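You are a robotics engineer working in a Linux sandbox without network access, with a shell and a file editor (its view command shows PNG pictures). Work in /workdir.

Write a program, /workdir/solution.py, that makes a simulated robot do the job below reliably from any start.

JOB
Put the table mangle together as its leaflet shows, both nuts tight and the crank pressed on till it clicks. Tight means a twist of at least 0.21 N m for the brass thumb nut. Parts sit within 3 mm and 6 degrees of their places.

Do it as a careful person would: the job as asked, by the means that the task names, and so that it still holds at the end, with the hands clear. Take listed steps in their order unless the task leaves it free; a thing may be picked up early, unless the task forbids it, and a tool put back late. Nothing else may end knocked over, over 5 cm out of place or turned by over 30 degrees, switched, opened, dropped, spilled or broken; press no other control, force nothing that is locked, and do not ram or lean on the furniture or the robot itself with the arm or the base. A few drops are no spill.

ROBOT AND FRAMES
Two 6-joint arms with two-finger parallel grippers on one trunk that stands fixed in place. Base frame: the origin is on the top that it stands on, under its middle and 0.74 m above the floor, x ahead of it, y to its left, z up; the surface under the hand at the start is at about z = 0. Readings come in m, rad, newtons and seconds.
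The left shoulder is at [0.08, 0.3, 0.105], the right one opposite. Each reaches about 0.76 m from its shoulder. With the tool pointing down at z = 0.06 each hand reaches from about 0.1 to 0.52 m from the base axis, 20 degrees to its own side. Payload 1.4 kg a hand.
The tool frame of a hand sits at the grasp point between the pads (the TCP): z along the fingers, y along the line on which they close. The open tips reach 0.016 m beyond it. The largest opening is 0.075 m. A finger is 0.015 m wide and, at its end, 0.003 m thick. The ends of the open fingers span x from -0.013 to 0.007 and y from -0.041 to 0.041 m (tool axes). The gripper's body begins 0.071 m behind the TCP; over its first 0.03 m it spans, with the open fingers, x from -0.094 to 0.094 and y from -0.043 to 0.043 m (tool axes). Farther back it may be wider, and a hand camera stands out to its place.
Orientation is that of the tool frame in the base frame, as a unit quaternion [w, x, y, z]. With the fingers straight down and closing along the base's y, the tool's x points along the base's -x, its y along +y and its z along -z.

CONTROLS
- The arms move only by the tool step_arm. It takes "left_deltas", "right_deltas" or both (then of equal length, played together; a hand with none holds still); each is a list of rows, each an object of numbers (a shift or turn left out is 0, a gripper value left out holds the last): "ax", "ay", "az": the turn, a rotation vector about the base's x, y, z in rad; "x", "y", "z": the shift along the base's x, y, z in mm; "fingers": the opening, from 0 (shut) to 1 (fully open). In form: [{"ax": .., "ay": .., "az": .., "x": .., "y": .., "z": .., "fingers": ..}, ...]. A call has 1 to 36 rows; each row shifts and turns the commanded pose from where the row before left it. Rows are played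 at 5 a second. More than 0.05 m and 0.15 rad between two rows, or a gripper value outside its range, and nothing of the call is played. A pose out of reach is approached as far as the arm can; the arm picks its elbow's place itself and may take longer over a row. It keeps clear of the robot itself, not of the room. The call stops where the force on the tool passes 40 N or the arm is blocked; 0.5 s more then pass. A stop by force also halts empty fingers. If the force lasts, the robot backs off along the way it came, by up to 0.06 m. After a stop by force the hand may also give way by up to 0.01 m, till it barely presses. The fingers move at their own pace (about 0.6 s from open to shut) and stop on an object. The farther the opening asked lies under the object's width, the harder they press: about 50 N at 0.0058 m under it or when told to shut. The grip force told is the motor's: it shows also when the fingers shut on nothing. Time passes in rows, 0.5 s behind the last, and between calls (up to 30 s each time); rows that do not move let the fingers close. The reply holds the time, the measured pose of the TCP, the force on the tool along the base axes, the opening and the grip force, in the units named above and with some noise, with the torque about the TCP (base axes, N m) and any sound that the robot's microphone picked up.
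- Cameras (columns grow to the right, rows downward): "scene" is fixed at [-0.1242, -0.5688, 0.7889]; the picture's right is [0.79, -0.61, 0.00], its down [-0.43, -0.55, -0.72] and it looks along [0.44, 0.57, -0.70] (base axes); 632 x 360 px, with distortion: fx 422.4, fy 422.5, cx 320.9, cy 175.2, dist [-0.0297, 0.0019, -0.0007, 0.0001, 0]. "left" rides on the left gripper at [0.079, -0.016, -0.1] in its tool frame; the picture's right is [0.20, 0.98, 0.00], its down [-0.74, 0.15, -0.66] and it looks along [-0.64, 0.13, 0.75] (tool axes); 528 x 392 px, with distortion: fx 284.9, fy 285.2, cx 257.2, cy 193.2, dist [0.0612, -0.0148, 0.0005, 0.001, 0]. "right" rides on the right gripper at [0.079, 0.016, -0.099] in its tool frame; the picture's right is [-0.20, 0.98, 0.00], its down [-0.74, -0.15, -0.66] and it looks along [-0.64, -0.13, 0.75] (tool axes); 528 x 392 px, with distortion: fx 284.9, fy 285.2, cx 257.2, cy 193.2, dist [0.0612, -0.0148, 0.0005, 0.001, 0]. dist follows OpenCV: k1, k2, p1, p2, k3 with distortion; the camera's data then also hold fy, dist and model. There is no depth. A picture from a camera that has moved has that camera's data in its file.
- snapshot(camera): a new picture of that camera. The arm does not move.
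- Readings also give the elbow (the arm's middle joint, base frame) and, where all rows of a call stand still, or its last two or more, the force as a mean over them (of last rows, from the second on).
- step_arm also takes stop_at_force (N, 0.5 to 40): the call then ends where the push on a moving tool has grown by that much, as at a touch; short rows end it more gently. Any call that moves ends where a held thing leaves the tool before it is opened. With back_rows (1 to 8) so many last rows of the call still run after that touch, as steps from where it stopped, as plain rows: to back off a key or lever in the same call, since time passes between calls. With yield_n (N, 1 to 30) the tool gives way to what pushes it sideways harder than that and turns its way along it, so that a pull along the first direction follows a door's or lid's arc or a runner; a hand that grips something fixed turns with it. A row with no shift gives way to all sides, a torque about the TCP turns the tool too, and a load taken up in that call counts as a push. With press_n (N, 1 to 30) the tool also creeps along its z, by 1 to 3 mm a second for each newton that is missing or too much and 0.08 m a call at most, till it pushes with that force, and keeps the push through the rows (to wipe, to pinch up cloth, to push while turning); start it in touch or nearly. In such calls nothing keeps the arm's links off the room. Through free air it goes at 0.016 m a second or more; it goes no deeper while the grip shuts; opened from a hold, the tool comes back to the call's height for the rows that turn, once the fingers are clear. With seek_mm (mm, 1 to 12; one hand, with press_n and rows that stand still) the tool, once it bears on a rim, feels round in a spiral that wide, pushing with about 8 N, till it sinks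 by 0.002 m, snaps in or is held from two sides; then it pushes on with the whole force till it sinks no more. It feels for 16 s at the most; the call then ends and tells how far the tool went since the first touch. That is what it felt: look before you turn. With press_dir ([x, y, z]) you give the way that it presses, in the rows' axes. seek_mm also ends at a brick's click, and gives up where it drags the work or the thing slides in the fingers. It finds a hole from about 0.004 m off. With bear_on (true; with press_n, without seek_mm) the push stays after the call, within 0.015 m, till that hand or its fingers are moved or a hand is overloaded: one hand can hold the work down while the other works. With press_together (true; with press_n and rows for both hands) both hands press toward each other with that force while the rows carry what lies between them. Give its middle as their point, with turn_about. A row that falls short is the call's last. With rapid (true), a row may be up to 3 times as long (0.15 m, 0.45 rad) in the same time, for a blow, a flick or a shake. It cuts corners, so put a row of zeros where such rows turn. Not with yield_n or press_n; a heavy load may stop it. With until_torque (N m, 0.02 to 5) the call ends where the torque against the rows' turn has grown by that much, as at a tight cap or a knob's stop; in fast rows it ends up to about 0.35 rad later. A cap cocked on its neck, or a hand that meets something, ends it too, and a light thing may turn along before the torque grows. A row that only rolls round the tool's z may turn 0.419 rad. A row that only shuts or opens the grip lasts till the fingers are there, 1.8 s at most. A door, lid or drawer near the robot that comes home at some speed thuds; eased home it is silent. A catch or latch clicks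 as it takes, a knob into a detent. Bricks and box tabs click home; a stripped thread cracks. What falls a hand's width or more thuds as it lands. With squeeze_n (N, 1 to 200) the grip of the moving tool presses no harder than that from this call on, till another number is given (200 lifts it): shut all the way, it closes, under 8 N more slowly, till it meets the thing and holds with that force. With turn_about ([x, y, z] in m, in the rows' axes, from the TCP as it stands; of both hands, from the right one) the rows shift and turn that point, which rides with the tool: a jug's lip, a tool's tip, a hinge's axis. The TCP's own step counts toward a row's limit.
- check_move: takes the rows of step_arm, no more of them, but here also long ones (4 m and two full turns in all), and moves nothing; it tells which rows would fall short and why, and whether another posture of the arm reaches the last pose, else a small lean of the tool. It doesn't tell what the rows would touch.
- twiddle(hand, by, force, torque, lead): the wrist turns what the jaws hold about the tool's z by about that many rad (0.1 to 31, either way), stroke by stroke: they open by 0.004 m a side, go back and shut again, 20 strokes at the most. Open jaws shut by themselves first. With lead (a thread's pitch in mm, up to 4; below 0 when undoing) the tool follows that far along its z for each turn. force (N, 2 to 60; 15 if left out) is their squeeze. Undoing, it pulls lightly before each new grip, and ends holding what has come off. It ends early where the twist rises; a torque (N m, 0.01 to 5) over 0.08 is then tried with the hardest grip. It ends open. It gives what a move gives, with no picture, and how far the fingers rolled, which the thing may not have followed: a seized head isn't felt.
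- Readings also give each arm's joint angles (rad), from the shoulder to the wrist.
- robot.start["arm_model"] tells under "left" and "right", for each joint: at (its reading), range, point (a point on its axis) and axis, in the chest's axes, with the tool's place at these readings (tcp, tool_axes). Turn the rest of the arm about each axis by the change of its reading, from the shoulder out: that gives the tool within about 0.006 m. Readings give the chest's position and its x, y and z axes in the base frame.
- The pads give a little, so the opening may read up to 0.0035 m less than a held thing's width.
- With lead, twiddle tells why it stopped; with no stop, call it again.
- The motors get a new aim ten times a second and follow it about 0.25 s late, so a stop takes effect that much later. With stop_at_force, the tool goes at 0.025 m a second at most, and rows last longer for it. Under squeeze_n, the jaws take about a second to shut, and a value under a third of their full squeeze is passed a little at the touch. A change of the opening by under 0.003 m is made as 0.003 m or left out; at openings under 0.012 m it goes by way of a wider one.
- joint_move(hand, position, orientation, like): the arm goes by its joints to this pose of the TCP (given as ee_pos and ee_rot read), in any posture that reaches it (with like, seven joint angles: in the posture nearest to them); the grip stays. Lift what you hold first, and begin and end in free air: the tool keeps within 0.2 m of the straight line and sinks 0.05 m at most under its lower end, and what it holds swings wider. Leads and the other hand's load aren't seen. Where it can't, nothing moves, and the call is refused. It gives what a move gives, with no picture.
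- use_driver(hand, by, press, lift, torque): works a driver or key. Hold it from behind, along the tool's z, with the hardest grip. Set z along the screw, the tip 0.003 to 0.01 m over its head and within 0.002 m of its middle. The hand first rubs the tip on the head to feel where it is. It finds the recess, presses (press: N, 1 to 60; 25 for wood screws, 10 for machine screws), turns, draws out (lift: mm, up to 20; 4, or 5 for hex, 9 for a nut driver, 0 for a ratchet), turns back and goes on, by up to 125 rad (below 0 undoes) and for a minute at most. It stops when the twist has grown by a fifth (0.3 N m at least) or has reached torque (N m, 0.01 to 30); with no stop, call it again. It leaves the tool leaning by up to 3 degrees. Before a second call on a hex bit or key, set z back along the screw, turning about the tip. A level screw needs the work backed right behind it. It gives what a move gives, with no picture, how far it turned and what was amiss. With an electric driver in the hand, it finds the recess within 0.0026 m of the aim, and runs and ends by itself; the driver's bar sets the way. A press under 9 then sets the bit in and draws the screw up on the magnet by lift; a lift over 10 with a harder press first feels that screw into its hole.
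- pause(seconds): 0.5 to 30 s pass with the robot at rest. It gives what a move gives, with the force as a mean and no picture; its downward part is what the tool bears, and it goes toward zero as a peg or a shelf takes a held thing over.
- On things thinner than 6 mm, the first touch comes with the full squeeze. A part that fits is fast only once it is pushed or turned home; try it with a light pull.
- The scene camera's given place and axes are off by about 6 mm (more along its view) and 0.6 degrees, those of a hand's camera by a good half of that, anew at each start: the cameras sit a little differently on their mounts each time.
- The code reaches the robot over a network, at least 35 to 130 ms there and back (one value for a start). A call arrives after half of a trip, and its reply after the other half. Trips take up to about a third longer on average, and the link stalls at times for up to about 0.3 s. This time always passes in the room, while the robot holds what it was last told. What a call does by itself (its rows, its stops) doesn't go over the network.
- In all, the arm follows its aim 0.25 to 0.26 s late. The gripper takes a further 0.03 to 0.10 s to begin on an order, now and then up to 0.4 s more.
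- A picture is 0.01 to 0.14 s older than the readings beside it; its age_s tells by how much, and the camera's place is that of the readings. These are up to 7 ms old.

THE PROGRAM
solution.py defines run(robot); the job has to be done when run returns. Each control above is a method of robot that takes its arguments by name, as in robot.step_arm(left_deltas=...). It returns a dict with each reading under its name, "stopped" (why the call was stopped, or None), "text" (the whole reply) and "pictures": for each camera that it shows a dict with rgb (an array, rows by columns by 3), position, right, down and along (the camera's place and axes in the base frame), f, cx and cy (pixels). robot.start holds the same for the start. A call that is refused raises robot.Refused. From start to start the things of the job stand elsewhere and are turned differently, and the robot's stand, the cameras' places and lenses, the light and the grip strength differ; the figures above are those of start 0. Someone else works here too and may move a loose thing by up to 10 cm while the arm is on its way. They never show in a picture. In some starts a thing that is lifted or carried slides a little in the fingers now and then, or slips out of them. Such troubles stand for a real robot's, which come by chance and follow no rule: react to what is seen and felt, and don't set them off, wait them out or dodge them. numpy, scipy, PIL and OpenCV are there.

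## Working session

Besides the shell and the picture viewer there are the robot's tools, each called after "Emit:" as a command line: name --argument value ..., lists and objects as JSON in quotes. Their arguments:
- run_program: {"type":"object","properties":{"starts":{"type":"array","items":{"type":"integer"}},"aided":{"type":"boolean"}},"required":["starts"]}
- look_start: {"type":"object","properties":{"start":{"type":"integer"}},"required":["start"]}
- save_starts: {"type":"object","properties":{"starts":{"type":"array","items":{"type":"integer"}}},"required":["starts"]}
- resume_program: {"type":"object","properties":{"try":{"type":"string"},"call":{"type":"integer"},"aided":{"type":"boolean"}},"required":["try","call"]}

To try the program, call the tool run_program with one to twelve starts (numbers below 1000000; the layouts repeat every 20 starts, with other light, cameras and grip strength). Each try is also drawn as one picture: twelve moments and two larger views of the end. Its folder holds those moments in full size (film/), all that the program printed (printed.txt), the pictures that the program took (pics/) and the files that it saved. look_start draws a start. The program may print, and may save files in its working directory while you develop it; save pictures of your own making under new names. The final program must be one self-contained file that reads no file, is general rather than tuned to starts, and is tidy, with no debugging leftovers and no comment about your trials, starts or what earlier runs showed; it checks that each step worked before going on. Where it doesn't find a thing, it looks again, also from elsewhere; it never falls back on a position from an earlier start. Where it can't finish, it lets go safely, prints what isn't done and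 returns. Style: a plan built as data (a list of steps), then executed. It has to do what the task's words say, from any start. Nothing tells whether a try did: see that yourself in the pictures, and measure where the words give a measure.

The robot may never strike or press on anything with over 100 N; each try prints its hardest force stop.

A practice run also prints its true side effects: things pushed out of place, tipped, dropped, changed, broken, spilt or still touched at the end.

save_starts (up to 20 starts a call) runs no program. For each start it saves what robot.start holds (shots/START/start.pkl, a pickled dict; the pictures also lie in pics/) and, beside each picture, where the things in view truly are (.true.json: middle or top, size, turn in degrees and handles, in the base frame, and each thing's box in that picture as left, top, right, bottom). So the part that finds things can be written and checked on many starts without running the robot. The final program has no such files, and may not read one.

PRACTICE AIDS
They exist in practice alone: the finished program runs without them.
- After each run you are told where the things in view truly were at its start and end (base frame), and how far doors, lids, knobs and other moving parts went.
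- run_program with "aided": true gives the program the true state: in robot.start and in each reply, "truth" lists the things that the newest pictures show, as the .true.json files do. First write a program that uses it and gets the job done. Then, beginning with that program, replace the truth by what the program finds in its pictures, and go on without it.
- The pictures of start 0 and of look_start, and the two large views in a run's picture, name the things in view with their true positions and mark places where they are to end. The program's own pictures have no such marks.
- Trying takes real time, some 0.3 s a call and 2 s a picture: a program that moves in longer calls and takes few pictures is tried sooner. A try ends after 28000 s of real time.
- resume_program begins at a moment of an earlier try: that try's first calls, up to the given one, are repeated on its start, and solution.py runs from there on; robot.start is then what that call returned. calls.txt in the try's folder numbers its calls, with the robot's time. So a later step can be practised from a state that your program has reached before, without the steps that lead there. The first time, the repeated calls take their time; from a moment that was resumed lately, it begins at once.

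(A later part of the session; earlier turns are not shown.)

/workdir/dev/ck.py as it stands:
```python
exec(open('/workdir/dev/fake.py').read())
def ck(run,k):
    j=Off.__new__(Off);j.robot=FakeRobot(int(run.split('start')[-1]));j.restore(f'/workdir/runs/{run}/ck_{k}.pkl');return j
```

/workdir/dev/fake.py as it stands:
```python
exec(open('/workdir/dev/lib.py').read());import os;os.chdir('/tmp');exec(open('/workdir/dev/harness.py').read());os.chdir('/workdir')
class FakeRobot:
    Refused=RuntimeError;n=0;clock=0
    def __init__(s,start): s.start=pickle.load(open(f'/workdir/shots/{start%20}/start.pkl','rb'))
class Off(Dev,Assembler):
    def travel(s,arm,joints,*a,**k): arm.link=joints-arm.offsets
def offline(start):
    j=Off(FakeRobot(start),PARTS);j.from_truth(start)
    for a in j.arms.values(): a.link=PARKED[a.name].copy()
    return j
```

```bash
cd /workdir; for s in 107 112 113; do echo "=== $s"; grep -E "STEP|TROUBLE|PLAN|SIGHT|AGREED|CHECKPOINT" runs/025_start$s/log.txt | cut -c1-200 | awk '/find the parts/{p=1} p' | grep -vE "CHECKPOINT" | head -70; done
```

```text
=== 107
STEP 3 find the parts #49 t113
   SIGHT #52 0.1s [('rubber roller', '0.98', (305, 203, 32))]
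   SIGHT #52 6.4s [('nut', '1.24', (433, -167, 2)), ('spring', '1.17', (371, -94, 10)), ('spring', '1.11', (382, -171, 1)), ('wooden roller', '1.08', (228, 205, 32)), ('pressure block', '0.91', (321, 
   SIGHT #56 5.3s [('nut', '1.23', (423, -93, 2))]
   SIGHT #59 0.9s []
   SIGHT #62 4.5s [('crank', '1.02', (461, -85, 12))]
   SIGHT #64 2.2s []
   SIGHT #66 4.3s []
   SIGHT #69 2.9s [('feed board', '1.09', (370, 489, 2))]
   SIGHT #71 5.0s [('feed board', '1.19', (370, 568, 2)), ('top beam', '1.03', (370, 662, 2))]
   SIGHT #74 2.4s []
   SIGHT #76 3.1s [('bearing', '1.20', (145, -228, 2)), ('bearing', '0.95', (123, -178, 2))]
   SIGHT #79 0.5s []
   SIGHT #81 1.7s []
   SIGHT #84 0.7s []
   SIGHT #88 1.3s []
   SIGHT #91 3.1s []
   SIGHT #94 0.4s []
STEP 4 fit the right bearing #94 t307
   SIGHT #97 1.1s [('bearing', '1.00', (121, -178, 1))]
  PLAN 0.7 L [] w15 pick 30/0.56 seat 30/0.27
  PLAN 0.4 L [] w15 pick held seat 28/0.25
STEP 5 fit the left bearing #131 t371
   SIGHT #134 0.9s [('bearing', '1.20', (145, -228, 1))]
  PLAN 1.4 RL [(170, -150, 0)] w15 pick 8/0.26 seat 22/0.32
  PLAN 1.0 RL [(170, -150, 0)] w15 pick held seat 22/0.32
  PLAN 0.7 L [] w15 pick 23/0.58 seat 22/0.32
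  PLAN 0.4 L [] w15 pick held seat 23/0.33
STEP 6 fit the wooden roller #191 t457
   SIGHT #195 0.3s [('wooden roller', '1.23', (224, 207, 32))]
  PLAN 0.7 L [] w44 pick 15/0.43 seat 33/0.55
  PLAN 0.4 L [] w44 pick held seat 33/0.55
STEP 7 fit the rubber roller #236 t528
   SIGHT #240 0.6s [('rubber roller', '1.26', (305, 205, 24))]
  PLAN 0.7 L [] w44 pick 0/0.41 seat 30/0.42
  PLAN 0.4 L [] w44 pick held seat 30/0.43
STEP 8 fit the right pressure block #279 t592
   SIGHT #282 1.8s [('pressure block', '0.97', (319, -95, 1))]
  PLAN 0.8 L [] w15 pick 30/0.45 seat 30/0.25
  PLAN 0.5 L [] w15 pick held seat 28/0.21
STEP 9 fit the left pressure block #315 t652
   SIGHT #318 5.6s []
   SIGHT #320 1.3s []
   SIGHT #324 2.3s []
   SIGHT #327 2.8s []
   SIGHT #330 2.1s []
   SIGHT #334 2.3s []
   SIGHT #337 2.1s []
   SIGHT #339 2.1s []
   SIGHT #341 0.9s []
   SIGHT #343 4.0s []
   SIGHT #345 1.1s []
   SIGHT #348 5.3s []
   SIGHT #351 2.6s []
   SIGHT #353 2.6s []
TROUBLE #353 fit the left pressure block: the pressure block is not to be found 
   SIGHT #355 3.8s []
   SIGHT #357 7.2s [('pressure block', '1.02', (320, 698, -1))]
   AGREED [359, 361, 364] pressure block 20.4s ['[345.9 700.1   7.6] [132.9   6.7 115.7]']
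   AGREED [366, 368, 371] pressure block 15.4s ['[368.  703.6  13.2] [  -3.2   22.  -177. ]']
   AGREED [373, 375, 377] pressure block 8.9s ['[409.8 711.2  -1.1] [ 24.8 -70.9 -16.7]']
   AGREED [379, 381, 383] pressure block 20.1s ['[401.7 699.6 -12.3] [   6.   -16.5 -177.5]']
TROUBLE #383 fit the left pressure block: no way to bring the pressure block to its place 
   AGREED [385, 387, 389] pressure block 16.1s ['[401.1 699.6  -8. ] [  -2.8  -14.7 -178.3]']
TROUBLE #389 fit the left pressure block: no way to bring the pressure block to its place 
   AGREED [391, 394, 397] pressure block 17.9s ['[398.7 701.1   6.9] [-18.1 -83.9  18.9]']
TROUBLE #397 fit the left pressure block: no way to bring the pressure block to its place 
   AGREED [399, 401, 403] pressure block 19.1s ['[413.8 705.  -10.8] [   7.     4.2 -179.2]']
   AGREED [405, 407, 409] pressure block 9.4s []
   SIGHT #411 10.7s [('pressure block', '0.90', (365, 704, 6))]
=== 112
STEP 3 find the parts #42 t103
   SIGHT #47 0.1s [('rubber roller', '0.79', (299, 8, 31))]
   SIGHT #47 3.7s [('feed board', '1.10', (309, 242, 2)), ('top beam', '0.93', (315, 416, 2))]
   SIGHT #49 4.8s [('feed board', '1.11', (314, 322, 2))]
   SIGHT #54 3.5s []
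   SIGHT #57 2.3s [('wooden roller', '1.24', (227, 1, 32)), ('pressure block', '0.93', (418, 206, 2))]
   SIGHT #59 1.8s []
   SIGHT #61 4.3s []
   SIGHT #63 4.0s []
   SIGHT #68 6.5s [('spring', '1.35', (375, -355, 1)), ('nut', '1.28', (428, -353, 2)), ('spring', '1.20', (372, -282, 1)), ('nut', '1.17', (425, -280, 2)), ('pressure block', '1.14', (320, -358, 2)),
   SIGHT #70 0.0s []
   SIGHT #72 0.1s []
   SIGHT #74 0.8s []
   SIGHT #76 1.1s [('bearing', '1.28', (118, -432, 2))]
STEP 4 fit the right bearing #76 t212
   SIGHT #78 0.9s [('bearing', '1.13', (263, -361, 2))]
  PLAN 0.7 R [] w15 pick 30/0.48 seat 30/0.32
  PLAN 0.4 R [] w15 pick held seat 29/0.31
STEP 5 fit the left bearing #116 t261
   SIGHT #120 1.3s [('bearing', '1.14', (118, -432, 1))]
  PLAN 1.5 RL [(210, -220, 0)] w15 pick 0/0.36 seat 30/0.40
  PLAN 1.2 RL [(210, -220, 0)] w15 pick held seat 30/0.40
  PLAN 0.7 L [] w15 pick 30/0.32 seat 30/0.40
  PLAN 0.4 L [] w15 pick held seat 30/0.40
STEP 6 fit the wooden roller #192 t382
   SIGHT #195 0.3s [('wooden roller', '1.26', (227, 3, 32))]
  PLAN 0.7 L [] w44 pick 15/0.55 seat 33/0.37
  PLAN 0.4 L [] w44 pick held seat 33/0.37
STEP 7 fit the rubber roller #245 t458
   SIGHT #249 0.6s [('rubber roller', '1.23', (303, 5, 24))]
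  PLAN 0.7 L [] w44 pick 15/0.49 seat 33/0.38
  PLAN 0.4 L [] w44 pick held seat 33/0.37
STEP 8 fit the right pressure block #288 t520
   SIGHT #292 1.6s [('pressure block', '1.18', (319, -361, 1))]
  PLAN 0.8 R [] w15 pick 30/0.61 seat 30/0.30
  PLAN 0.6 R [] w15 pick held seat 28/0.26
STEP 9 fit the left pressure block #325 t573
   SIGHT #329 1.7s []
   SIGHT #331 23.5s [('pressure block', '0.94', (540, 312, 15)), ('pressure block', '0.92', (466, 345, -1)), ('pressure block', '0.91', (604, 392, 2))]
   AGREED [333, 335, 338] pressure block 20.1s ['[544.1 268.8   6.6] [-55.  -70.4 -71.4]']
TROUBLE #338 fit the left pressure block: no way to bring the pressure block to its place 
   AGREED [340, 342, 345] pressure block 20.8s ['[537.8 298.   11.7] [ 66.5 -69.3  80.8]']
TROUBLE #345 fit the left pressure block: no way to bring the pressure block to its place 
   AGREED [347, 349, 351] pressure block 11.4s ['[547.3 269.6   3. ] [-42.7 -76.7 -80.9]']
   SIGHT #353 16.2s [('pressure block', '1.04', (542, 252, 1)), ('pressure block', '0.98', (633, 315, 10)), ('pressure block', '0.97', (526, 420, 17)), ('pressure block', '0.92', (463, 349, 1))]
   AGREED [356, 358, 361] pressure block 13.3s ['[566.5 236.8   9.5] [ 43.1 -98.8 -73.5]']
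TROUBLE #361 fit the left pressure block: no way to bring the pressure block to its place 
   AGREED [363, 365, 368] pressure block 26.0s ['[570.5 247.4  12. ] [ 23.4 -99.8 -15.8]']
TROUBLE #368 fit the left pressure block: no way to bring the pressure block to its place 
   AGREED [371, 374, 376] pressure block 14.0s []
   SIGHT #378 21.6s [('pressure block', '1.05', (538, 235, 13)), ('pressure block', '0.92', (465, 355, 1))]
   AGREED [380, 382, 385] pressure block 21.3s ['[537.8 273.6  19.1] [ 76.2 -86.2  79.3]']
TROUBLE #385 fit the left pressure block: no way to bring the pressure block to its place 
   AGREED [388, 390, 392] pressure block 22.9s ['[546.9 296.6   5. ] [-22.5 -20.3  92.8]']
   AGREED [394, 397, 399] pressure block 11.5s ['[537.5 308.6   4.9] [  9.4 -16.7  95.6]']
TROUBLE #399 fit the left pressure block: no way to bring the pressure block to its place 
   AGREED [403, 405, 407] pressure block 7.1s ['[543.2 318.1   6.9] [-32.1 -13.8  88.8]']
TROUBLE #407 fit the left pressure block: no way to bring the pressure block to its place 
   AGREED [409, 411, 414] pressure block 12.9s ['[533.6 330.8  11.4] [  5.7 -16.3  95.8]']
TROUBLE #414 fit the left pressure block: no way to bring the pressure block to its place 
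   AGREED [416, 418, 420] pressure block 12.2s ['[543.4 322.    4.7] [ -3.9 -37.  -86.3]']
TROUBLE #420 fit the left pressure block: no way to bring the pressure block to its place 
   AGREED [422, 426, 428] pressure block 16.3s ['[535.7 318.6  14.1] [-46.3 -61.6 -76.4]']
TROUBLE #428 fit the left pressure block: no way to bring the pressure block to its place 
=== 113
STEP 3 find the parts #40 t96
   SIGHT #42 0.2s []
   SIGHT #42 6.6s [('spring', '1.36', (340, -407, 1)), ('nut', '1.25', (392, -334, 2)), ('nut', '1.24', (392, -407, 2)), ('spring', '1.24', (340, -335, 1)), ('crank', '1.10', (431, -331, 12)), ('press
   SIGHT #44 0.0s []
   SIGHT #44 5.6s []
   SIGHT #46 0.1s [('rubber roller', '0.81', (295, -75, 32))]
   SIGHT #46 6.8s [('bearing', '1.29', (235, -356, 2)), ('pressure block', '1.15', (285, -334, 2))]
   SIGHT #48 1.6s []
   SIGHT #50 4.0s []
   SIGHT #53 2.3s [('wooden roller', '1.27', (216, -86, 32))]
   SIGHT #56 1.7s []
   SIGHT #59 0.2s []
   SIGHT #62 1.4s [('feed board', '1.06', (319, 218, 2)), ('feed board', '0.99', (328, 298, 2)), ('top beam', '0.93', (338, 390, 2))]
   SIGHT #65 0.0s []
   SIGHT #68 0.0s []
   SIGHT #72 0.1s []
   SIGHT #75 0.1s []
   SIGHT #77 0.2s []
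   SIGHT #80 0.6s []
   SIGHT #83 0.8s [('bearing', '1.10', (117, -473, 2))]
STEP 4 fit the right bearing #83 t248
   SIGHT #85 1.6s [('bearing', '1.18', (235, -356, 2))]
  PLAN 1.4 RR [(180, -400, 0)] w15 pick 0/0.44 seat 23/0.27
  PLAN 1.3 RR [(180, -400, 0)] w15 pick held seat 23/0.27
  PLAN 0.7 R [] w15 pick 22/0.43 seat 23/0.27
  PLAN 0.3 R [] w15 pick held seat 22/0.29
STEP 5 fit the left bearing #136 t320
   SIGHT #140 1.1s [('bearing', '1.29', (118, -471, 1))]
  PLAN 1.6 RL [(150, -170, 0)] w15 pick 8/0.38 seat 30/0.26
  PLAN 1.2 RL [(150, -170, 0)] w15 pick held seat 30/0.26
  PLAN 0.7 L [] w15 pick 30/0.69 seat 30/0.26
  PLAN 0.4 L [] w15 pick held seat 31/0.30
STEP 6 fit the wooden roller #206 t438
   SIGHT #209 0.4s [('wooden roller', '1.24', (216, -83, 31))]
  PLAN 0.7 R [] w44 pick 15/0.60 seat 33/0.43
  PLAN 0.4 R [] w44 pick held seat 33/0.42
STEP 7 fit the rubber roller #251 t514
   SIGHT #256 0.5s [('rubber roller', '1.21', (296, -78, 32))]
  PLAN 0.7 R [] w44 pick 15/0.56 seat 33/0.43
  PLAN 0.4 R [] w44 pick held seat 33/0.43
STEP 8 fit the right pressure block #294 t576
   SIGHT #298 1.0s [('pressure block', '1.04', (283, -335, 2))]
  PLAN 0.7 R [] w15 pick 23/0.56 seat 23/0.26
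  PLAN 0.4 R [] w15 pick held seat 21/0.24
STEP 9 fit the left pressure block #332 t630
   SIGHT #336 0.9s [('pressure block', '1.04', (299, -409, 15))]
  PLAN 1.7 RR [(174, -413, 13)] w15 pick 0/0.48 seat 68/0.42
  PLAN 1.4 RR [(174, -413, 13)] w15 pick held seat 68/0.42
TROUBLE #352 fit the left pressure block: there is something under the pressure block 
  PLAN 1.8 RR [(260, -529, 13)] w15 pick held seat 68/0.42
  PLAN 1.0 R [] w15 pick 23/0.38 seat 68/0.42
  PLAN 0.6 R [] w15 pick held seat 66/0.40
TROUBLE #406 fit the left pressure block: the pressure block does not go in 
  PLAN 1.3 R [] w15 pick held seat 69/0.41
TROUBLE #437 fit the left pressure block: the pressure block does not go in 
TROUBLE #439 fit the left pressure block: no room to put the pressure block down 
TROUBLE #440 fit the left pressure block: no room to put the pressure block down 
TROUBLE #441 fit the left pressure block: no room to put the pressure block down 
TROUBLE #442 fit the left pressure block: no room to put the pressure block down 
TROUBLE #443 fit the left pressure block: no room to put the pressure block down 
TROUBLE #443 fit the left pressure block: no room to put the pressure block down 
TROUBLE #443 fit the left pressure block: no room to put the pressure block down 
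TROUBLE #443 withdraw: no room to put the pressure block down 
TROUBLE #443 withdraw: no room to put the pressure block down 
TROUBLE #443 withdraw: no room to put the pressure block down 
TROUBLE #443 withdraw: no room to put the pressure block down 
TROUBLE #443 withdraw: no room to put the pressure block down 
TROUBLE #443 withdraw: no room to put the pressure block down 
TROUBLE #443 withdraw: no room to put the pressure block down 
TROUBLE #443 withdraw: no room to put the pressure block down 
```

```bash
cd /workdir; cat src/65_grasping.py | sed -n 1,200p; cat src/20_models.py
```

```text
# ----------------------------------------------------------------------------
# Kinds of parts, their seats in the frame, and the choice of grasps
# ----------------------------------------------------------------------------

PAD = 8.0
LIFT = 40.0
OPENING = 15.0
UNFIT = 99.0

# The pads close along `line` on `width`, at the distance `back` before `centre` as the tool comes. In a pinch
# that `swivels` the part can turn between the pads.
Pinch = namedtuple("Pinch", "centre line width cost back swivels", defaults=(0.0, 0.0, False))
Grasp = namedtuple("Grasp", "tool width cost swivels")
Hold = namedtuple("Hold", "cost arm grasp pose joints attitude", defaults=(0,))


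class Kind:
    """A sort of part: its shape, the turns that leave it alike, how it can lie and where it can be pinched."""

    def __init__(self, name, solid, colour, pinches, ups=(Z,), axis=Z, order=1, flips=False, squeeze=25.0, weight=0.2):
        self.name, self.solid, self.colour, self.squeeze, self.weight = name, solid, colour, squeeze, weight
        self.axis, self.order, self.flips, self.middle = axis, order, flips, solid.surface.mean(0)
        self.size = solid.extents.max()
        self.ends = [np.eye(4), shift(*self.middle) @ turn(X, math.pi) @ shift(*-self.middle)][:1 + flips]
        self.alike = np.array([end @ turn(axis, 2 * math.pi * k / order) for end in self.ends for k in range(order)])
        self.load = thinned(solid.surface, max(5.0, self.size / 24))
        self.rests = [self.resting(unit(up)) for up in ups]
        self.grasps = [grasp for pinch in pinches for grasp in self.grasps_for(pinch)]
        self.tools = np.array([grasp.tool for grasp in self.grasps])

    def resting(self, up):
        """The pose in which the part lies on the origin with one of its directions pointing up."""
        pose = turn(unit(np.cross(up, Z)) if abs(up[2]) < 1 else X, math.acos(up[2])) @ shift(*-self.middle)
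        return shift(z=-apply(pose, self.solid.surface)[:, 2].min()) @ pose

    def headings(self, rest, step):
        """The turns about the vertical that give unlike poses of a lying part."""
        upright = abs((rest[:3, :3] @ self.axis)[2]) > 0.99
        return np.arange(0, 360 / (self.order if upright else 1), step) * DEG

    def tilt_step(self, pinch):
        return 5 if pinch.swivels else 15 if pinch.back or self.axis[1] else 7.5 if self.size < 100 else 5

    def grasps_for(self, pinch):
        balls, ahead = hand_balls("left", pinch.width + 8), across(pinch.line)[0]
        for side in BOTH:
            level = shift(*pinch.centre)
            level[:3, :3] = np.array([np.cross(side * pinch.line, ahead), side * pinch.line, ahead]).T
            for tilt in np.arange(0, 360, self.tilt_step(pinch)) * DEG:
                tool = level @ turn(Y, tilt) @ shift(z=-PAD - pinch.back)
                if (self.solid.distance(apply(tool, balls[:, :3])) - balls[:, 3]).min() > 2:
                    yield Grasp(tool, pinch.width, pinch.cost, pinch.swivels)

    def nearest(self, pose, like):
        """Of the poses that are as good as `pose`, the one that is nearest to `like`."""
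        pose = min(pose @ self.alike, key=lambda other: apart(other, like)[1])
        if self.order > 2:
            u, v = across(self.axis)
            seen = pose[:3, :3].T @ like[:3, :3]
            return pose @ turn(self.axis, math.atan2(v @ seen @ u - u @ seen @ v, u @ seen @ u + v @ seen @ v))
        return pose


def roller_kind(name, solid, colour, weight):
    return Kind(name, solid, colour, [Pinch((0, 0, 0), X, 44)], axis=Y, order=24, squeeze=200, weight=weight)


def slider_kind(name, solid, colour, top, middle, ups, weight):
    pinches = [Pinch((0, 0, top), Y, 15), Pinch((0, 0, middle), Y, 15, 0.25, 6), Pinch((0, 0, middle), X, 27, 0.25, 6)]
    return Kind(name, solid, colour, pinches, ups, order=2, weight=weight)


FRAMES = Kind("frame", FRAME, "green", [], order=2)
LADEN_RESTS = Kind("roller rest", LADEN_REST, "wood", [])
BEARINGS = slider_kind("bearing", BEARING, "metal", 20.5, 11, (Z, Y, X, -Z), 0.6)
BLOCKS = slider_kind("pressure block", BLOCK, "cream", 24, 16, (Z, Y, X), 0.2)
SPRINGS = Kind("spring", SPRING, "red", [Pinch((0, 0, 17), Y, 16.3), Pinch((0, 0, 14), Y, 16.3, 0.2, 5)], (Z, X),
               order=24, flips=True)
NUTS = Kind("nut", NUT, "metal", [Pinch((0, 0, 14.5), Y, 28), Pinch((0, 0, 11), Y, 28, 0.25, 3),
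                                  Pinch((0, 0, 7), Y, 28, 0.3)], (Z, -Z, X, (0.65, 0, 0.76)), order=24)
WOOD_ROLLERS = roller_kind("wooden roller", WOOD_ROLLER, "wood", 4.0)
RUBBER_ROLLERS = roller_kind("rubber roller", RUBBER_ROLLER, "blue", 5.5)
BEAMS = Kind("top beam", BEAM, "green", [Pinch((0, y, z), X, width, cost + abs(y) / 150) for y in (-20, 0, 20)
                                         for z, width, cost in ((21, 13.6, 0), (10.5, 60, 0.05))],
             order=2, squeeze=200, weight=4.0)
BOARDS = Kind("feed board", BOARD, "wood", [Pinch((19.25, y, z), X, 11.5, abs(y) / 300 + (z - 20) / 30)
                                            for y in (-50, -25, 0, 25, 50) for z in (20, 24)], squeeze=200, weight=0.7)
CRANKS = Kind("crank", CRANK, "green", [Pinch(HANDLE, X, 22, 0, 1, True), Pinch((0, -7, 0), X, 22, 0.1, 1),
                                        Pinch((32, -19.6, 0), Y, 8.8, 0.1, 1)], (Z, -Z), squeeze=200, weight=0.8)
ROLLERS = (WOOD_ROLLERS, RUBBER_ROLLERS)


class Part(Body):
    """One of the mangle's parts: loose on the table, in a hand or in a seat of the frame."""

    def __init__(self, kind):
        super().__init__(kind.name, kind.solid, np.eye(4))
        self.kind, self.seat, self.setbacks = kind, None, np.zeros((2, len(kind.grasps)))
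        self.tries, self.in_the_open, self.upset = 0, False, False

    @property
    def middle(self):
        return apply(self.placed(), self.kind.middle)

    def wobble(self, sigma):
        """The covariance of errors along and about the parent's axes, turning about the pads or the middle."""
        back = inverse(self.local)
        pivot = apply(back, PAD * Z) if isinstance(self.parent, Arm) else self.kind.middle
        carry = np.kron(np.eye(2), back[:3, :3])
        carry[:3, 3:] = np.cross(pivot, back[:3, :3].T).T
        return carry @ np.diag(sigma ** 2) @ carry.T

    def straying(self):
        """The covariance of a move that the part may have made unnoticed."""
        if isinstance(self.parent, Arm):
            return self.wobble(sigmas((4, 0.3, 4), (0.6, 9, 0.6)))
        if self.seat is not None:
            return self.wobble(sigmas(1 + 5 * np.abs(self.seat.out), (3, 3, 1)))
        return self.wobble(sigmas((5, 5, 0.05), (0.02, 0.02, min(10.0, 400 / self.kind.size))))


# A seat is a pose in the frame. The part goes in against `out`, in one of the `attitudes`. Along that way it
# waits at `hover`, meets the frame at `entry`, is safely in from `enough` on and is let go at `release`.
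@dataclass(eq=False)
class Seat:
    pose: np.ndarray
    attitudes: list
    out: np.ndarray
    hover: float
    entry: float
    enough: float
    release: float
    play: float


# A way of holding a part as it goes in, and the shifts that the hand has to make once it is in.
Attitude = namedtuple("Attitude", "pose cost onward", defaults=((),))

BEARING_Z, WOOD_Z, RUBBER_Z, BLOCK_Z, THREAD_Z, TIGHT_Z = 34.0, 58.0, 102.0, 102.0, 171.5, 165.0


def seat_at(pose, heights, leans=(0,), lean_axis=Y, play=1.1):
    attitudes = [Attitude(pose @ turn(unit(lean_axis), lean * DEG), 0.05 * abs(lean)) for lean in leans]
    return Seat(pose, attitudes, Z, *np.array(heights) - pose[2, 3], play)


def bearing_seat(side):
    return seat_at(shift(0, side * POST_Y, BEARING_Z), POST_TOP + np.array([40, 0, -4, -8]))


def roller_seat(z):
    return seat_at(shift(z=z), (STUD_TOP + 25, POST_TOP + 22, z + 4, z), play=2.0)


def block_seat(side):
    return seat_at(shift(0, side * POST_Y, BLOCK_Z), POST_TOP + np.array([40, 0, -5, -11]))


def spring_seat(side):
    return seat_at(shift(0, side * POST_Y, BLOCK_Z + 26.5), BLOCK_Z + np.array([62, 38, 33, 27.5]))


def nut_seat(side):
    return seat_at(shift(-side * STUD_X, side * POST_Y, THREAD_Z), STUD_TOP + np.array([12, 0, -3, -6]), play=0.6)


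def board_seat(side):
    pose = turn(Z, (1 - side) * math.pi / 2) @ shift(PIN_X + 4, 0, SHELF_TOP)
    return seat_at(pose, PIN_TOP + np.array([13, 1, -4, -9]), (0, 2, 4, 6, 8))


def beam_seat():
    return seat_at(shift(z=PILLAR_TOP), STUD_TOP + np.array([8, 0, -3, -24]), range(0, -13, -2), (-STUD_X, POST_Y, 0))


def crank_seat():
    """The crank goes on with its arm about level, and is then let down by its handle till it hangs."""
    hanging, attitudes = shift(0, -146, RUBBER_Z) @ turn(Y, math.pi / 2), []
    for angle in np.array([-105, -90, -75, -60, 60, 75, 90, 105]) * DEG:
        arc = [apply(hanging @ turn(Y, part * angle), HANDLE) for part in np.linspace(1, 0, 5)]
        attitudes.append(Attitude(hanging @ turn(Y, angle), 0.3 * abs(abs(angle) - math.pi / 2), arc[1:] - arc[0]))
    return Seat(hanging, attitudes, -Y, 30, 16, 8, 2, 0.8)


def strain(joints, room, tools):
    """The cost of a posture that is near the joints' limits or has the tool far from upright."""
    leaning = np.arccos(np.clip(-tools[..., 2, 2], -1, 1))
    cost = 1.2 * np.clip(1 - room / 0.22, 0, 1) ** 2 + 0.15 * leaning ** 2 + 0.03 * np.abs(joints[..., 4:]).sum(-1)
    return np.where(room > 0.045, cost + 0.3, UNFIT)


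def holds(space, kind, grasps, pose, way, floor=0.0, opening=OPENING):
    """For each of some grasps, by their numbers, the best hold for moving a part from a pose by each shift of a way."""
    arm, poses, numbers = space.arm, pose @ kind.alike, list(grasps)
    tools = poses[:, None] @ np.array([grasp.tool for grasp in grasps.values()]).reshape(-1, 4, 4)
    joints = np.array([arm.solve(shift(*step) @ tools) for step in way])
    costs = strain(joints[0], arm.room(joints).min(0), tools)
    costs[np.abs(np.nan_to_num(joints[0] - joints[-1])).max(-1) > 1.0] = UNFIT


# ----------------------------------------------------------------------------
# The mangle. The frame's origin is under its middle, y runs along the rollers
# to the left, x from the front board to the rear one.
# ----------------------------------------------------------------------------

POST_Y, POST_TOP, STUD_X, STUD_TOP, PILLAR_TOP = 124.0, 122.6, 22.5, 182.0, 155.0
PIN_X, PIN_Y, SHELF_TOP, PIN_TOP = 48.0, 75.0, 66.6, 79.5
BASE_TOP, CRADLE_X, CRADLE_Z = 14.0, 38.0, 32.0
HANDLE = np.array([62.0, -55, 0])
BOTH = (-1, 1)


def frame_solid():
    top, bead = BASE_TOP, 6.5
    a, b = 77.7 - bead, 145.1 - bead
    pieces = [box((-a, a), (-b, b), (0, top), "green", True)]
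    for s in BOTH:
        pieces += [Rod((s * a, -b, 8.9), (s * a, b, 8.9), bead, "green", True),
                   Rod((-a, s * b, 8.9), (a, s * b, 8.9), bead, "green", True),
                   box((-14.5, 14.5), (s * 112.3, s * 135.6), (top, 49), "green"),
                   Rod((-s * STUD_X, s * POST_Y, PILLAR_TOP), (-s * STUD_X, s * POST_Y, STUD_TOP), 2.7, "steel")]
        for t in BOTH:
            pillar, pin = np.array([t * STUD_X, s * POST_Y, 0]), np.array([t * PIN_X, s * PIN_Y, 0])
            pieces += [box((t * 14.5, t * 30.5), (s * 112.3, s * 135.6), (top, POST_TOP), "green"),
                       box((t * 6.7, t * 14.5), (s * 112.3, s * 115.4), (49, POST_TOP), "green"),
                       box((t * 6.7, t * 14.5), (s * 132.5, s * 135.6), (49, POST_TOP), "green"),
                       prism([(t * 30.5, top), (t * 56, top), (t * 30.5, 47)], (s * 112.3, s * 135.6), "green"),
                       Rod(pillar + POST_TOP * Z, pillar + PILLAR_TOP * Z, 6.1, "steel"),
                       box((t * 32.1, t * 71.7), (s * 66.25, s * 83.75), (62.5, SHELF_TOP), "green"),
                       Rod(pin + SHELF_TOP * Z, pin + (PIN_TOP - 2) * Z, 3.7, "steel", True),
                       Rod(pin + (PIN_TOP - 2) * Z, pin + PIN_TOP * Z, 2.9, "steel"),
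                       Rod(pin + top * Z, pin + 62.5 * Z, 6.85, "green", True)]
    return Solid(pieces, 3.5)


def notched(plain, open_side, colour):
    """A slide block from its plain face to the face with the shaft's notch."""
    deep = math.copysign(6.3, open_side - plain)
    floor, knee = open_side - deep, open_side - 0.62 * deep
    pieces = [box((-13.5, 13.5), (-7.5, 7.5), (plain, floor), colour)]
    for t in BOTH:
        pieces += [prism([(t * 13.5, floor), (t * 13.5, knee), (t * 4.7, knee), (t * 1.6, floor)], (-7.5, 7.5), colour),
                   prism([(t * 13.5, knee), (t * 13.5, open_side), (t * 6.3, open_side), (t * 4.7, knee)],
                         (-7.5, 7.5), colour)]
    return pieces


def roller_solid(colour, right_end, stub=()):
    return Solid([Rod(-110 * Y, 110 * Y, 22, colour), Rod(110 * Y, 140 * Y, 5.6, "steel"),
                  Rod(-110 * Y, -right_end * Y, 5.6, "steel"), *stub], 3)


def beam_solid():
    rib = Hull([(x, s * y, z) for x in (-6.8, 6.8) for s in BOTH for y, z in ((84, 10), (45, 32))], "green")
    holes = [bore((-s * STUD_X, s * POST_Y, 10), Z, 3.5) for s in BOTH]
    return Solid([box((-30, 30), (-138, 138), (0, 10), "green"), rib, *holes], 3)


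def board_solid():
    holes = [bore((-4, s * PIN_Y, 8), Z, 4.5) for s in BOTH]
    return Solid([box((-25, 25), (-100, 100), (0, 8), "wood"), box((13.5, 25), (-60, 60), (8, 22), "wood"), *holes], 2.5)


def crank_solid():
    """The origin is the mouth of the bore, which opens toward y; the arm points along x."""
    ys = np.linspace(24, 76.5, 14)
    radii = np.interp((ys[1:] + ys[:-1]) / 2, (24, 40, 56, 68, 76.5), (7.3, 9.8, 11, 10.6, 6))
    handle = [Rod((62, -start, 0), (62, -end, 0), radius, "handle", blended=end < ys[-1])
              for start, end, radius in zip(ys, ys[1:], radii)]
    return Solid([Rod(0 * Y, -24 * Y, 11, "green"), box((0, 68), (-15.2, -24), (-6, 6), "green"),
                  bore(0 * Y, Y, 4.6), *handle], 1.8)


def rest_solid():
    rails = [box((-58.4, 58.4), (s * 119.2, s * 128.7), (6, 26), "wood") for s in BOTH]
    lugs = [box((x - 3.8, x + 3.8), (s * 119.2, s * 128.7), (26, 36), "wood") for s in BOTH for x in (-49, -27, 27, 49)]
    return Solid([box((-62.7, 62.7), (-165, 165), (5.3, 6), "wood"), *rails, *lugs], 4)


FRAME, REST, BEAM, BOARD, CRANK = frame_solid(), rest_solid(), beam_solid(), board_solid(), crank_solid()
BEARING = Solid(notched(0, 24, "bronze"), 1.3)
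BLOCK = Solid(notched(26.5, 0, "white") + [Rod(26.5 * Z, 35.8 * Z, 4.5, "white", True), Rod(35.8 * Z, 38 * Z, 3.1, "white")], 1.3)
SPRING = Solid([Rod(0.1 * Z, 25.9 * Z, 8.0, "red")], 1.0, outlined=True)
NUT = Solid([Rod(6 * Z, 16 * Z, 14, "brass"), Rod(0 * Z, 6 * Z, 7, "brass"), bore(16 * Z, Z, 3)], 1.5)
WOOD_ROLLER = roller_solid("wood", 140)
RUBBER_ROLLER = roller_solid("blue", 146, [Rod(-146 * Y, -162 * Y, 4, "steel")])
LADEN_REST = Solid(REST.pieces + [piece.moved(shift(-CRADLE_X, 0, CRADLE_Z)) for piece in WOOD_ROLLER.pieces], 4)
```

```bash
cd /workdir; cat dev/ss.py dev/rp.py dev/ev.py; ls runs/025_start107/scans | head -50 | tr '\n' ' '; grep -nE "(match|tried).*pressure" runs/025_start107/log.txt | head -60 | cut -c1-170
```

```text
# ss.py run cols scale [n..] : the scan pictures
exec(open('/workdir/dev/lib.py').read())
run='/workdir/runs/'+sys.argv[1];cols,sc=int(sys.argv[2]),float(sys.argv[3]);ims=[]
fs=sorted(glob.glob(run+'/scans/*_0.pkl'),key=lambda f:int(f.split('/')[-1].split('_')[0]))
for f in fs:
    n=f.split('/')[-1].split('_')[0]
    if sys.argv[4:] and n not in sys.argv[4:]: continue
    d=pickle.load(open(f,'rb'));im=canvas(Shot(d['pic']),sc);cv2.putText(im,n+d['hand'][0],(3,14),0,.5,(255,255,255));ims.append(im)
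tile(ims,cols)
# replay helpers: scan(j,run,file) sets the state of a saved scan and returns arm, shot
exec(open('/workdir/dev/ck.py').read())
def scan_files(run): return sorted(glob.glob(f'/workdir/runs/{run}/scans/*_0.pkl'),key=lambda f:int(f.split('/')[-1].split('_')[0]))
def load_scan(j,f):
    d=pickle.load(open(f,'rb'))
    for h,a in j.arms.items():
        a.link=d['link'][h];a.error,a.parent.local,a.camera.local,a.gap=d['arms'][h]
    pool=[j.frame,j.rest,*j.parts];j.things=[]
    for name,T in d['things']:
        b=next(p for p in pool if p.name==name);pool.remove(b);b.parent=None;b.local=T;j.things.append(b)
    sh=Shot(d['pic']);return j.arms[d['hand']],sh,int(f.split('/')[-1].split('_')[0])
# ev.py runglob kinds : offline detector statistics
exec(open('/workdir/dev/fake.py').read())
def restore(j,d):
    for h,a in j.arms.items():
        a.link=d['link'][h];a.error,a.parent.local,a.camera.local,a.gap=d['arms'][h]
    th=dict(d['things']);j.things=[];j.mirages=[]
    if 'frame' in th: j.frame.local=th['frame'];j.things=[j.frame];j.zones=[leaflet_zone(th['frame'])]
    return j.arms[d['hand']],Shot(d['pic'])
def scans(pattern):
    for run in sorted(glob.glob('/workdir/runs/'+pattern)):
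        s=int(run.split('start')[-1]);j=offline(s);F,parts=layout(s)
        for f in sorted(glob.glob(run+'/scans/*_0.pkl'),key=lambda f:int(f.split('/')[-1].split('_')[0])):
            d=pickle.load(open(f,'rb'));arm,shot=restore(j,d)
            yield '%d:%s'%(s,f.split('/')[-1][:-6]),j,arm,shot,F,parts
def error(j,F,parts,kind,P):
    if kind is FRAMES: return min(apart(P,F@turn(Z,a)) for a in (0,math.pi))
    P=F@inverse(j.frame.local)@P
    e=[(np.linalg.norm((apply(P,kind.middle)-apply(T,kind.middle))*(1,1,.5)),apart(P,kind.nearest(T,P))[1]) for k,T in parts if k is kind];return min(e) if e else (999,0)
if __name__=='__main__':
  rows={}
  for tag,j,arm,shot,F,parts in scans(sys.argv[1]):
    if j.frame not in j.things: continue
    camera,others=arm.camera.placed(),j.in_sight(arm)
    def tried(kind,pose,support,bonus):
        d,a=error(j,F,parts,kind,pose);e=visible_edges(shot,kind.solid,inverse(camera)@pose,others);al=visible_edges(shot,kind.solid,inverse(camera)@pose)
        seen=apply(inverse(camera)@pose,kind.load);vis=(shot.shows(seen)&unblocked(others,seen)).mean()
        rows.setdefault(kind.name,[]).append((d<7 and a<12*DEG,support,bonus,vis,len(e.points),np.linalg.norm(seen.mean(0)),tag,d,a/DEG))
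    j.tried=tried
    for k in KINDS[1:]:
        if len(sys.argv)<3 or any(w in k.name for w in sys.argv[2:]): j.sightings(arm,shot,[k])
  for k,r in rows.items():
    r=sorted(set(r),key=lambda r:-r[1]);print(k,'TRUE',' '.join('%.2f/%.2f/%.1f'%x[1:4] for x in r if x[0]))
    for x in [x for x in r if not x[0]][:7]: print('    false sup %.2f bonus %.2f vis %.2f n %d dist %.0f %s err %.0f/%.0f'%x[1:])
134_0.pkl 16_0.pkl 195_0.pkl 20_0.pkl 23_0.pkl 240_0.pkl 26_0.pkl 282_0.pkl 318_0.pkl 320_0.pkl 324_0.pkl 327_0.pkl 330_0.pkl 334_0.pkl 337_0.pkl 339_0.pkl 341_0.pkl 343_0.pkl 345_0.pkl 348_0.pkl 351_0.pkl 353_0.pkl 355_0.pkl 357_0.pkl 359_0.pkl 361_0.pkl 364_0.pkl 366_0.pkl 368_0.pkl 371_0.pkl 373_0.pkl 375_0.pkl 377_0.pkl 379_0.pkl 381_0.pkl 383_0.pkl 385_0.pkl 387_0.pkl 389_0.pkl 391_0.pkl 394_0.pkl 397_0.pkl 399_0.pkl 401_0.pkl 403_0.pkl 405_0.pkl 407_0.pkl 409_0.pkl 411_0.pkl 414_0.pkl 84:       match pressure block 0 [ 323.7 -100.     2. ] [  -0.    -0.  -102.7] full 0.64 contrast 0.46
85:       match pressure block 1 [ 323.  -118.7    9.5] [60.5 81.5 81.5] full 0.66 contrast 0.46
86:       match pressure block 2 [ 345.2 -111.1   15.5] [-12.8 -89.3 -12.8] full 0.76 contrast 0.48
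87:       match pressure block 0 [ 336.  -184.2    2. ] [  -0.    -0.  -131.9] full 0.65 contrast 0.34
88:       match pressure block 1 [ 333.6 -178.1    9.5] [84.9 35.2 35.2] full 0.77 contrast 0.44
89:       match pressure block 2 [ 349.9 -186.2   15.5] [-13.1 -89.3 -13.1] full 0.75 contrast 0.42
90:       match pressure block 0 [348.6 -60.5   2. ] [  0.    0.  123.4] full 0.64 contrast 0.36
91:       match pressure block 1 [382.7 -69.7   9.5] [ 63.9 -77.1 -77.1] full 0.57 contrast 0.28
92:       match pressure block 2 [357.3 -60.5  15.5] [  3.2 -90.    3.2] full 0.55 contrast 0.31
93:       match pressure block 1 [419.9 155.6  13.5] [ 80.7 -47.2 -47.2] full 0.45 contrast 0.21
94:       match pressure block 2 [408.6 153.6  19.5] [ 31.9 -85.8  31.9] full 0.42 contrast 0.18
95:       match pressure block 0 [ 417.  -126.2    2. ] [  0.    0.  116.3] full 0.55 contrast 0.26
96:       match pressure block 1 [ 394.4 -124.4    9.5] [74.5 60.4 60.4] full 0.48 contrast 0.26
97:       match pressure block 2 [ 419.5 -124.8   15.5] [  2.4 -90.    2.4] full 0.53 contrast 0.29
98:       match pressure block 0 [488.5 -59.6   2. ] [  0.    0.  165.7] full 0.88 contrast 0.35
99:       match pressure block 1 [489.  -52.5   9.5] [80.4 48.1 48.1] full 0.89 contrast 0.42
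100:       match pressure block 2 [478.7 -54.1  15.5] [110.8 -29.  110.8] full 0.97 contrast 0.47
101:       match pressure block 0 [ 468.  -193.6    2. ] [ 0.   0.  29.5] full 0.57 contrast 0.29
102:       match pressure block 1 [ 490.9 -196.9    9.5] [ 66.1 -74.  -74. ] full 0.65 contrast 0.36
103:       match pressure block 2 [ 480.1 -190.5   15.5] [  1.6 -90.    1.6] full 0.64 contrast 0.37
104:       match pressure block 2 [469.6 142.7  27.5] [ 30.  -86.3  30. ] full 0.43 contrast 0.23
105:       match pressure block 2 [507.3 317.8  27.5] [-51.8 -78.8 -51.8] full 0.60 contrast 0.17
106:       match pressure block 0 [589.5 132.5   2. ] [  0.    0.  111.9] full 0.93 contrast 0.44
107:       match pressure block 1 [585.5 132.    9.5] [ 77.9 -53.7 -53.7] full 0.90 contrast 0.43
108:       match pressure block 2 [577.  143.4  15.5] [ 80.5 -61.3  80.5] full 0.78 contrast 0.41
109:       match pressure block 0 [553.  164.2   2. ] [ 0.   0.  12.8] full 0.57 contrast 0.28
110:       match pressure block 1 [582.  179.2   9.5] [ 81.  -46.5 -46.5] full 0.54 contrast 0.26
111:       match pressure block 2 [528.  158.2  15.5] [-120.7  -13.2 -120.7] full 0.60 contrast 0.28
112:       tried pressure block [ 324.4 -100.6    2. ] [  -0.    -0.  -121.1] sup 0.41 bonus 0.29
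113:       tried pressure block [321.8 -98.9   2. ] [0.  0.  0.6] sup 0.62 bonus 0.29
114:       tried pressure block [ 322.  -119.3    9.5] [50.7 92.4 92.4] sup 0.30 bonus 0.23
115:       tried pressure block [ 333.8 -124.9    9.5] [   3.1 -125.9 -125.9] sup 0.34 bonus 0.23
116:       tried pressure block [ 317.3 -101.3   15.5] [123.8  -7.3 123.8] sup 0.32 bonus 0.24
117:       tried pressure block [336.7 -93.1  15.5] [ 49.6 -79.7  49.6] sup 0.33 bonus 0.24
118:       tried pressure block [ 334.4 -178.9    2. ] [  -0.    -0.  -132.8] sup 0.39 bonus 0.23
119:       tried pressure block [ 335.9 -186.9    2. ] [  0.    0.  -48.3] sup 0.27 bonus 0.23
120:       tried pressure block [ 356.1 -198.9    9.5] [ 43.6 -99.2 -99.2] sup 0.37 bonus 0.22
121:       tried pressure block [ 355.  -179.8    9.5] [ 85.3 -34.  -34. ] sup 0.39 bonus 0.22
122:       tried pressure block [ 314.5 -177.1   15.5] [114.1 -24.1 114.1] sup 0.37 bonus 0.21
123:       tried pressure block [ 331.2 -169.9   15.5] [ 65.  -71.9  65. ] sup 0.31 bonus 0.21
124:       tried pressure block [350.7 -59.7   2. ] [  0.    0.  115.5] sup 0.15 bonus 0.24
125:       tried pressure block [346.7 -57.4   2. ] [  -0.    -0.  -148.3] sup 0.10 bonus 0.24
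126:       tried pressure block [350.4 -63.3   9.5] [76.9 55.8 55.8] sup 0.18 bonus 0.14
127:       tried pressure block [370.2 -55.5   9.5] [ 88.8 -17.2 -17.2] sup 0.22 bonus 0.14
128:       tried pressure block [334.2 -56.4  15.5] [124.5  -6.  124.5] sup 0.25 bonus 0.16
129:       tried pressure block [350.3 -48.   15.5] [ 70.8 -68.3  70.8] sup 0.23 bonus 0.16
130:       tried pressure block [ 422.7 -128.8    2. ] [  0.    0.  115.9] sup 0.26 bonus 0.19
131:       tried pressure block [ 415.9 -123.     2. ] [  -0.    -0.  -147.8] sup 0.16 bonus 0.19
132:       tried pressure block [ 395.2 -123.7   15.5] [-126.6   -1.6 -126.6] sup 0.14 bonus 0.15
133:       tried pressure block [ 402.7 -109.6   15.5] [ 69.8 -68.9  69.8] sup 0.18 bonus 0.15
134:       tried pressure block [489.3 -63.4   2. ] [  0.   0. 165.] sup 0.10 bonus 0.24
135:       tried pressure block [486.  -58.8   2. ] [  -0.    -0.  -100.9] sup 0.28 bonus 0.24
136:       tried pressure block [487.1 -55.9   9.5] [78.  53.5 53.5] sup 0.24 bonus 0.21
137:       tried pressure block [505.7 -48.2   9.5] [ 88.8 -17.2 -17.2] sup 0.26 bonus 0.21
138:       tried pressure block [482.6 -62.8  15.5] [113.4 -25.2 113.4] sup 0.17 bonus 0.24
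139:       tried pressure block [492.7 -76.3  15.5] [-90.4 -52.7 -90.4] sup 0.21 bonus 0.24
140:       tried pressure block [ 467.9 -193.9    2. ] [ 0.  0. 28.] sup 0.18 bonus 0.21
141:       tried pressure block [ 472.2 -196.     2. ] [  0.    0.  118.7] sup 0.09 bonus 0.21
142:       tried pressure block [ 497.2 -194.6    9.5] [ 66.  -74.1 -74.1] sup 0.34 bonus 0.18
143:       tried pressure block [ 485.2 -180.3    9.5] [90.   1.1  1.1] sup 0.34 bonus 0.18
```

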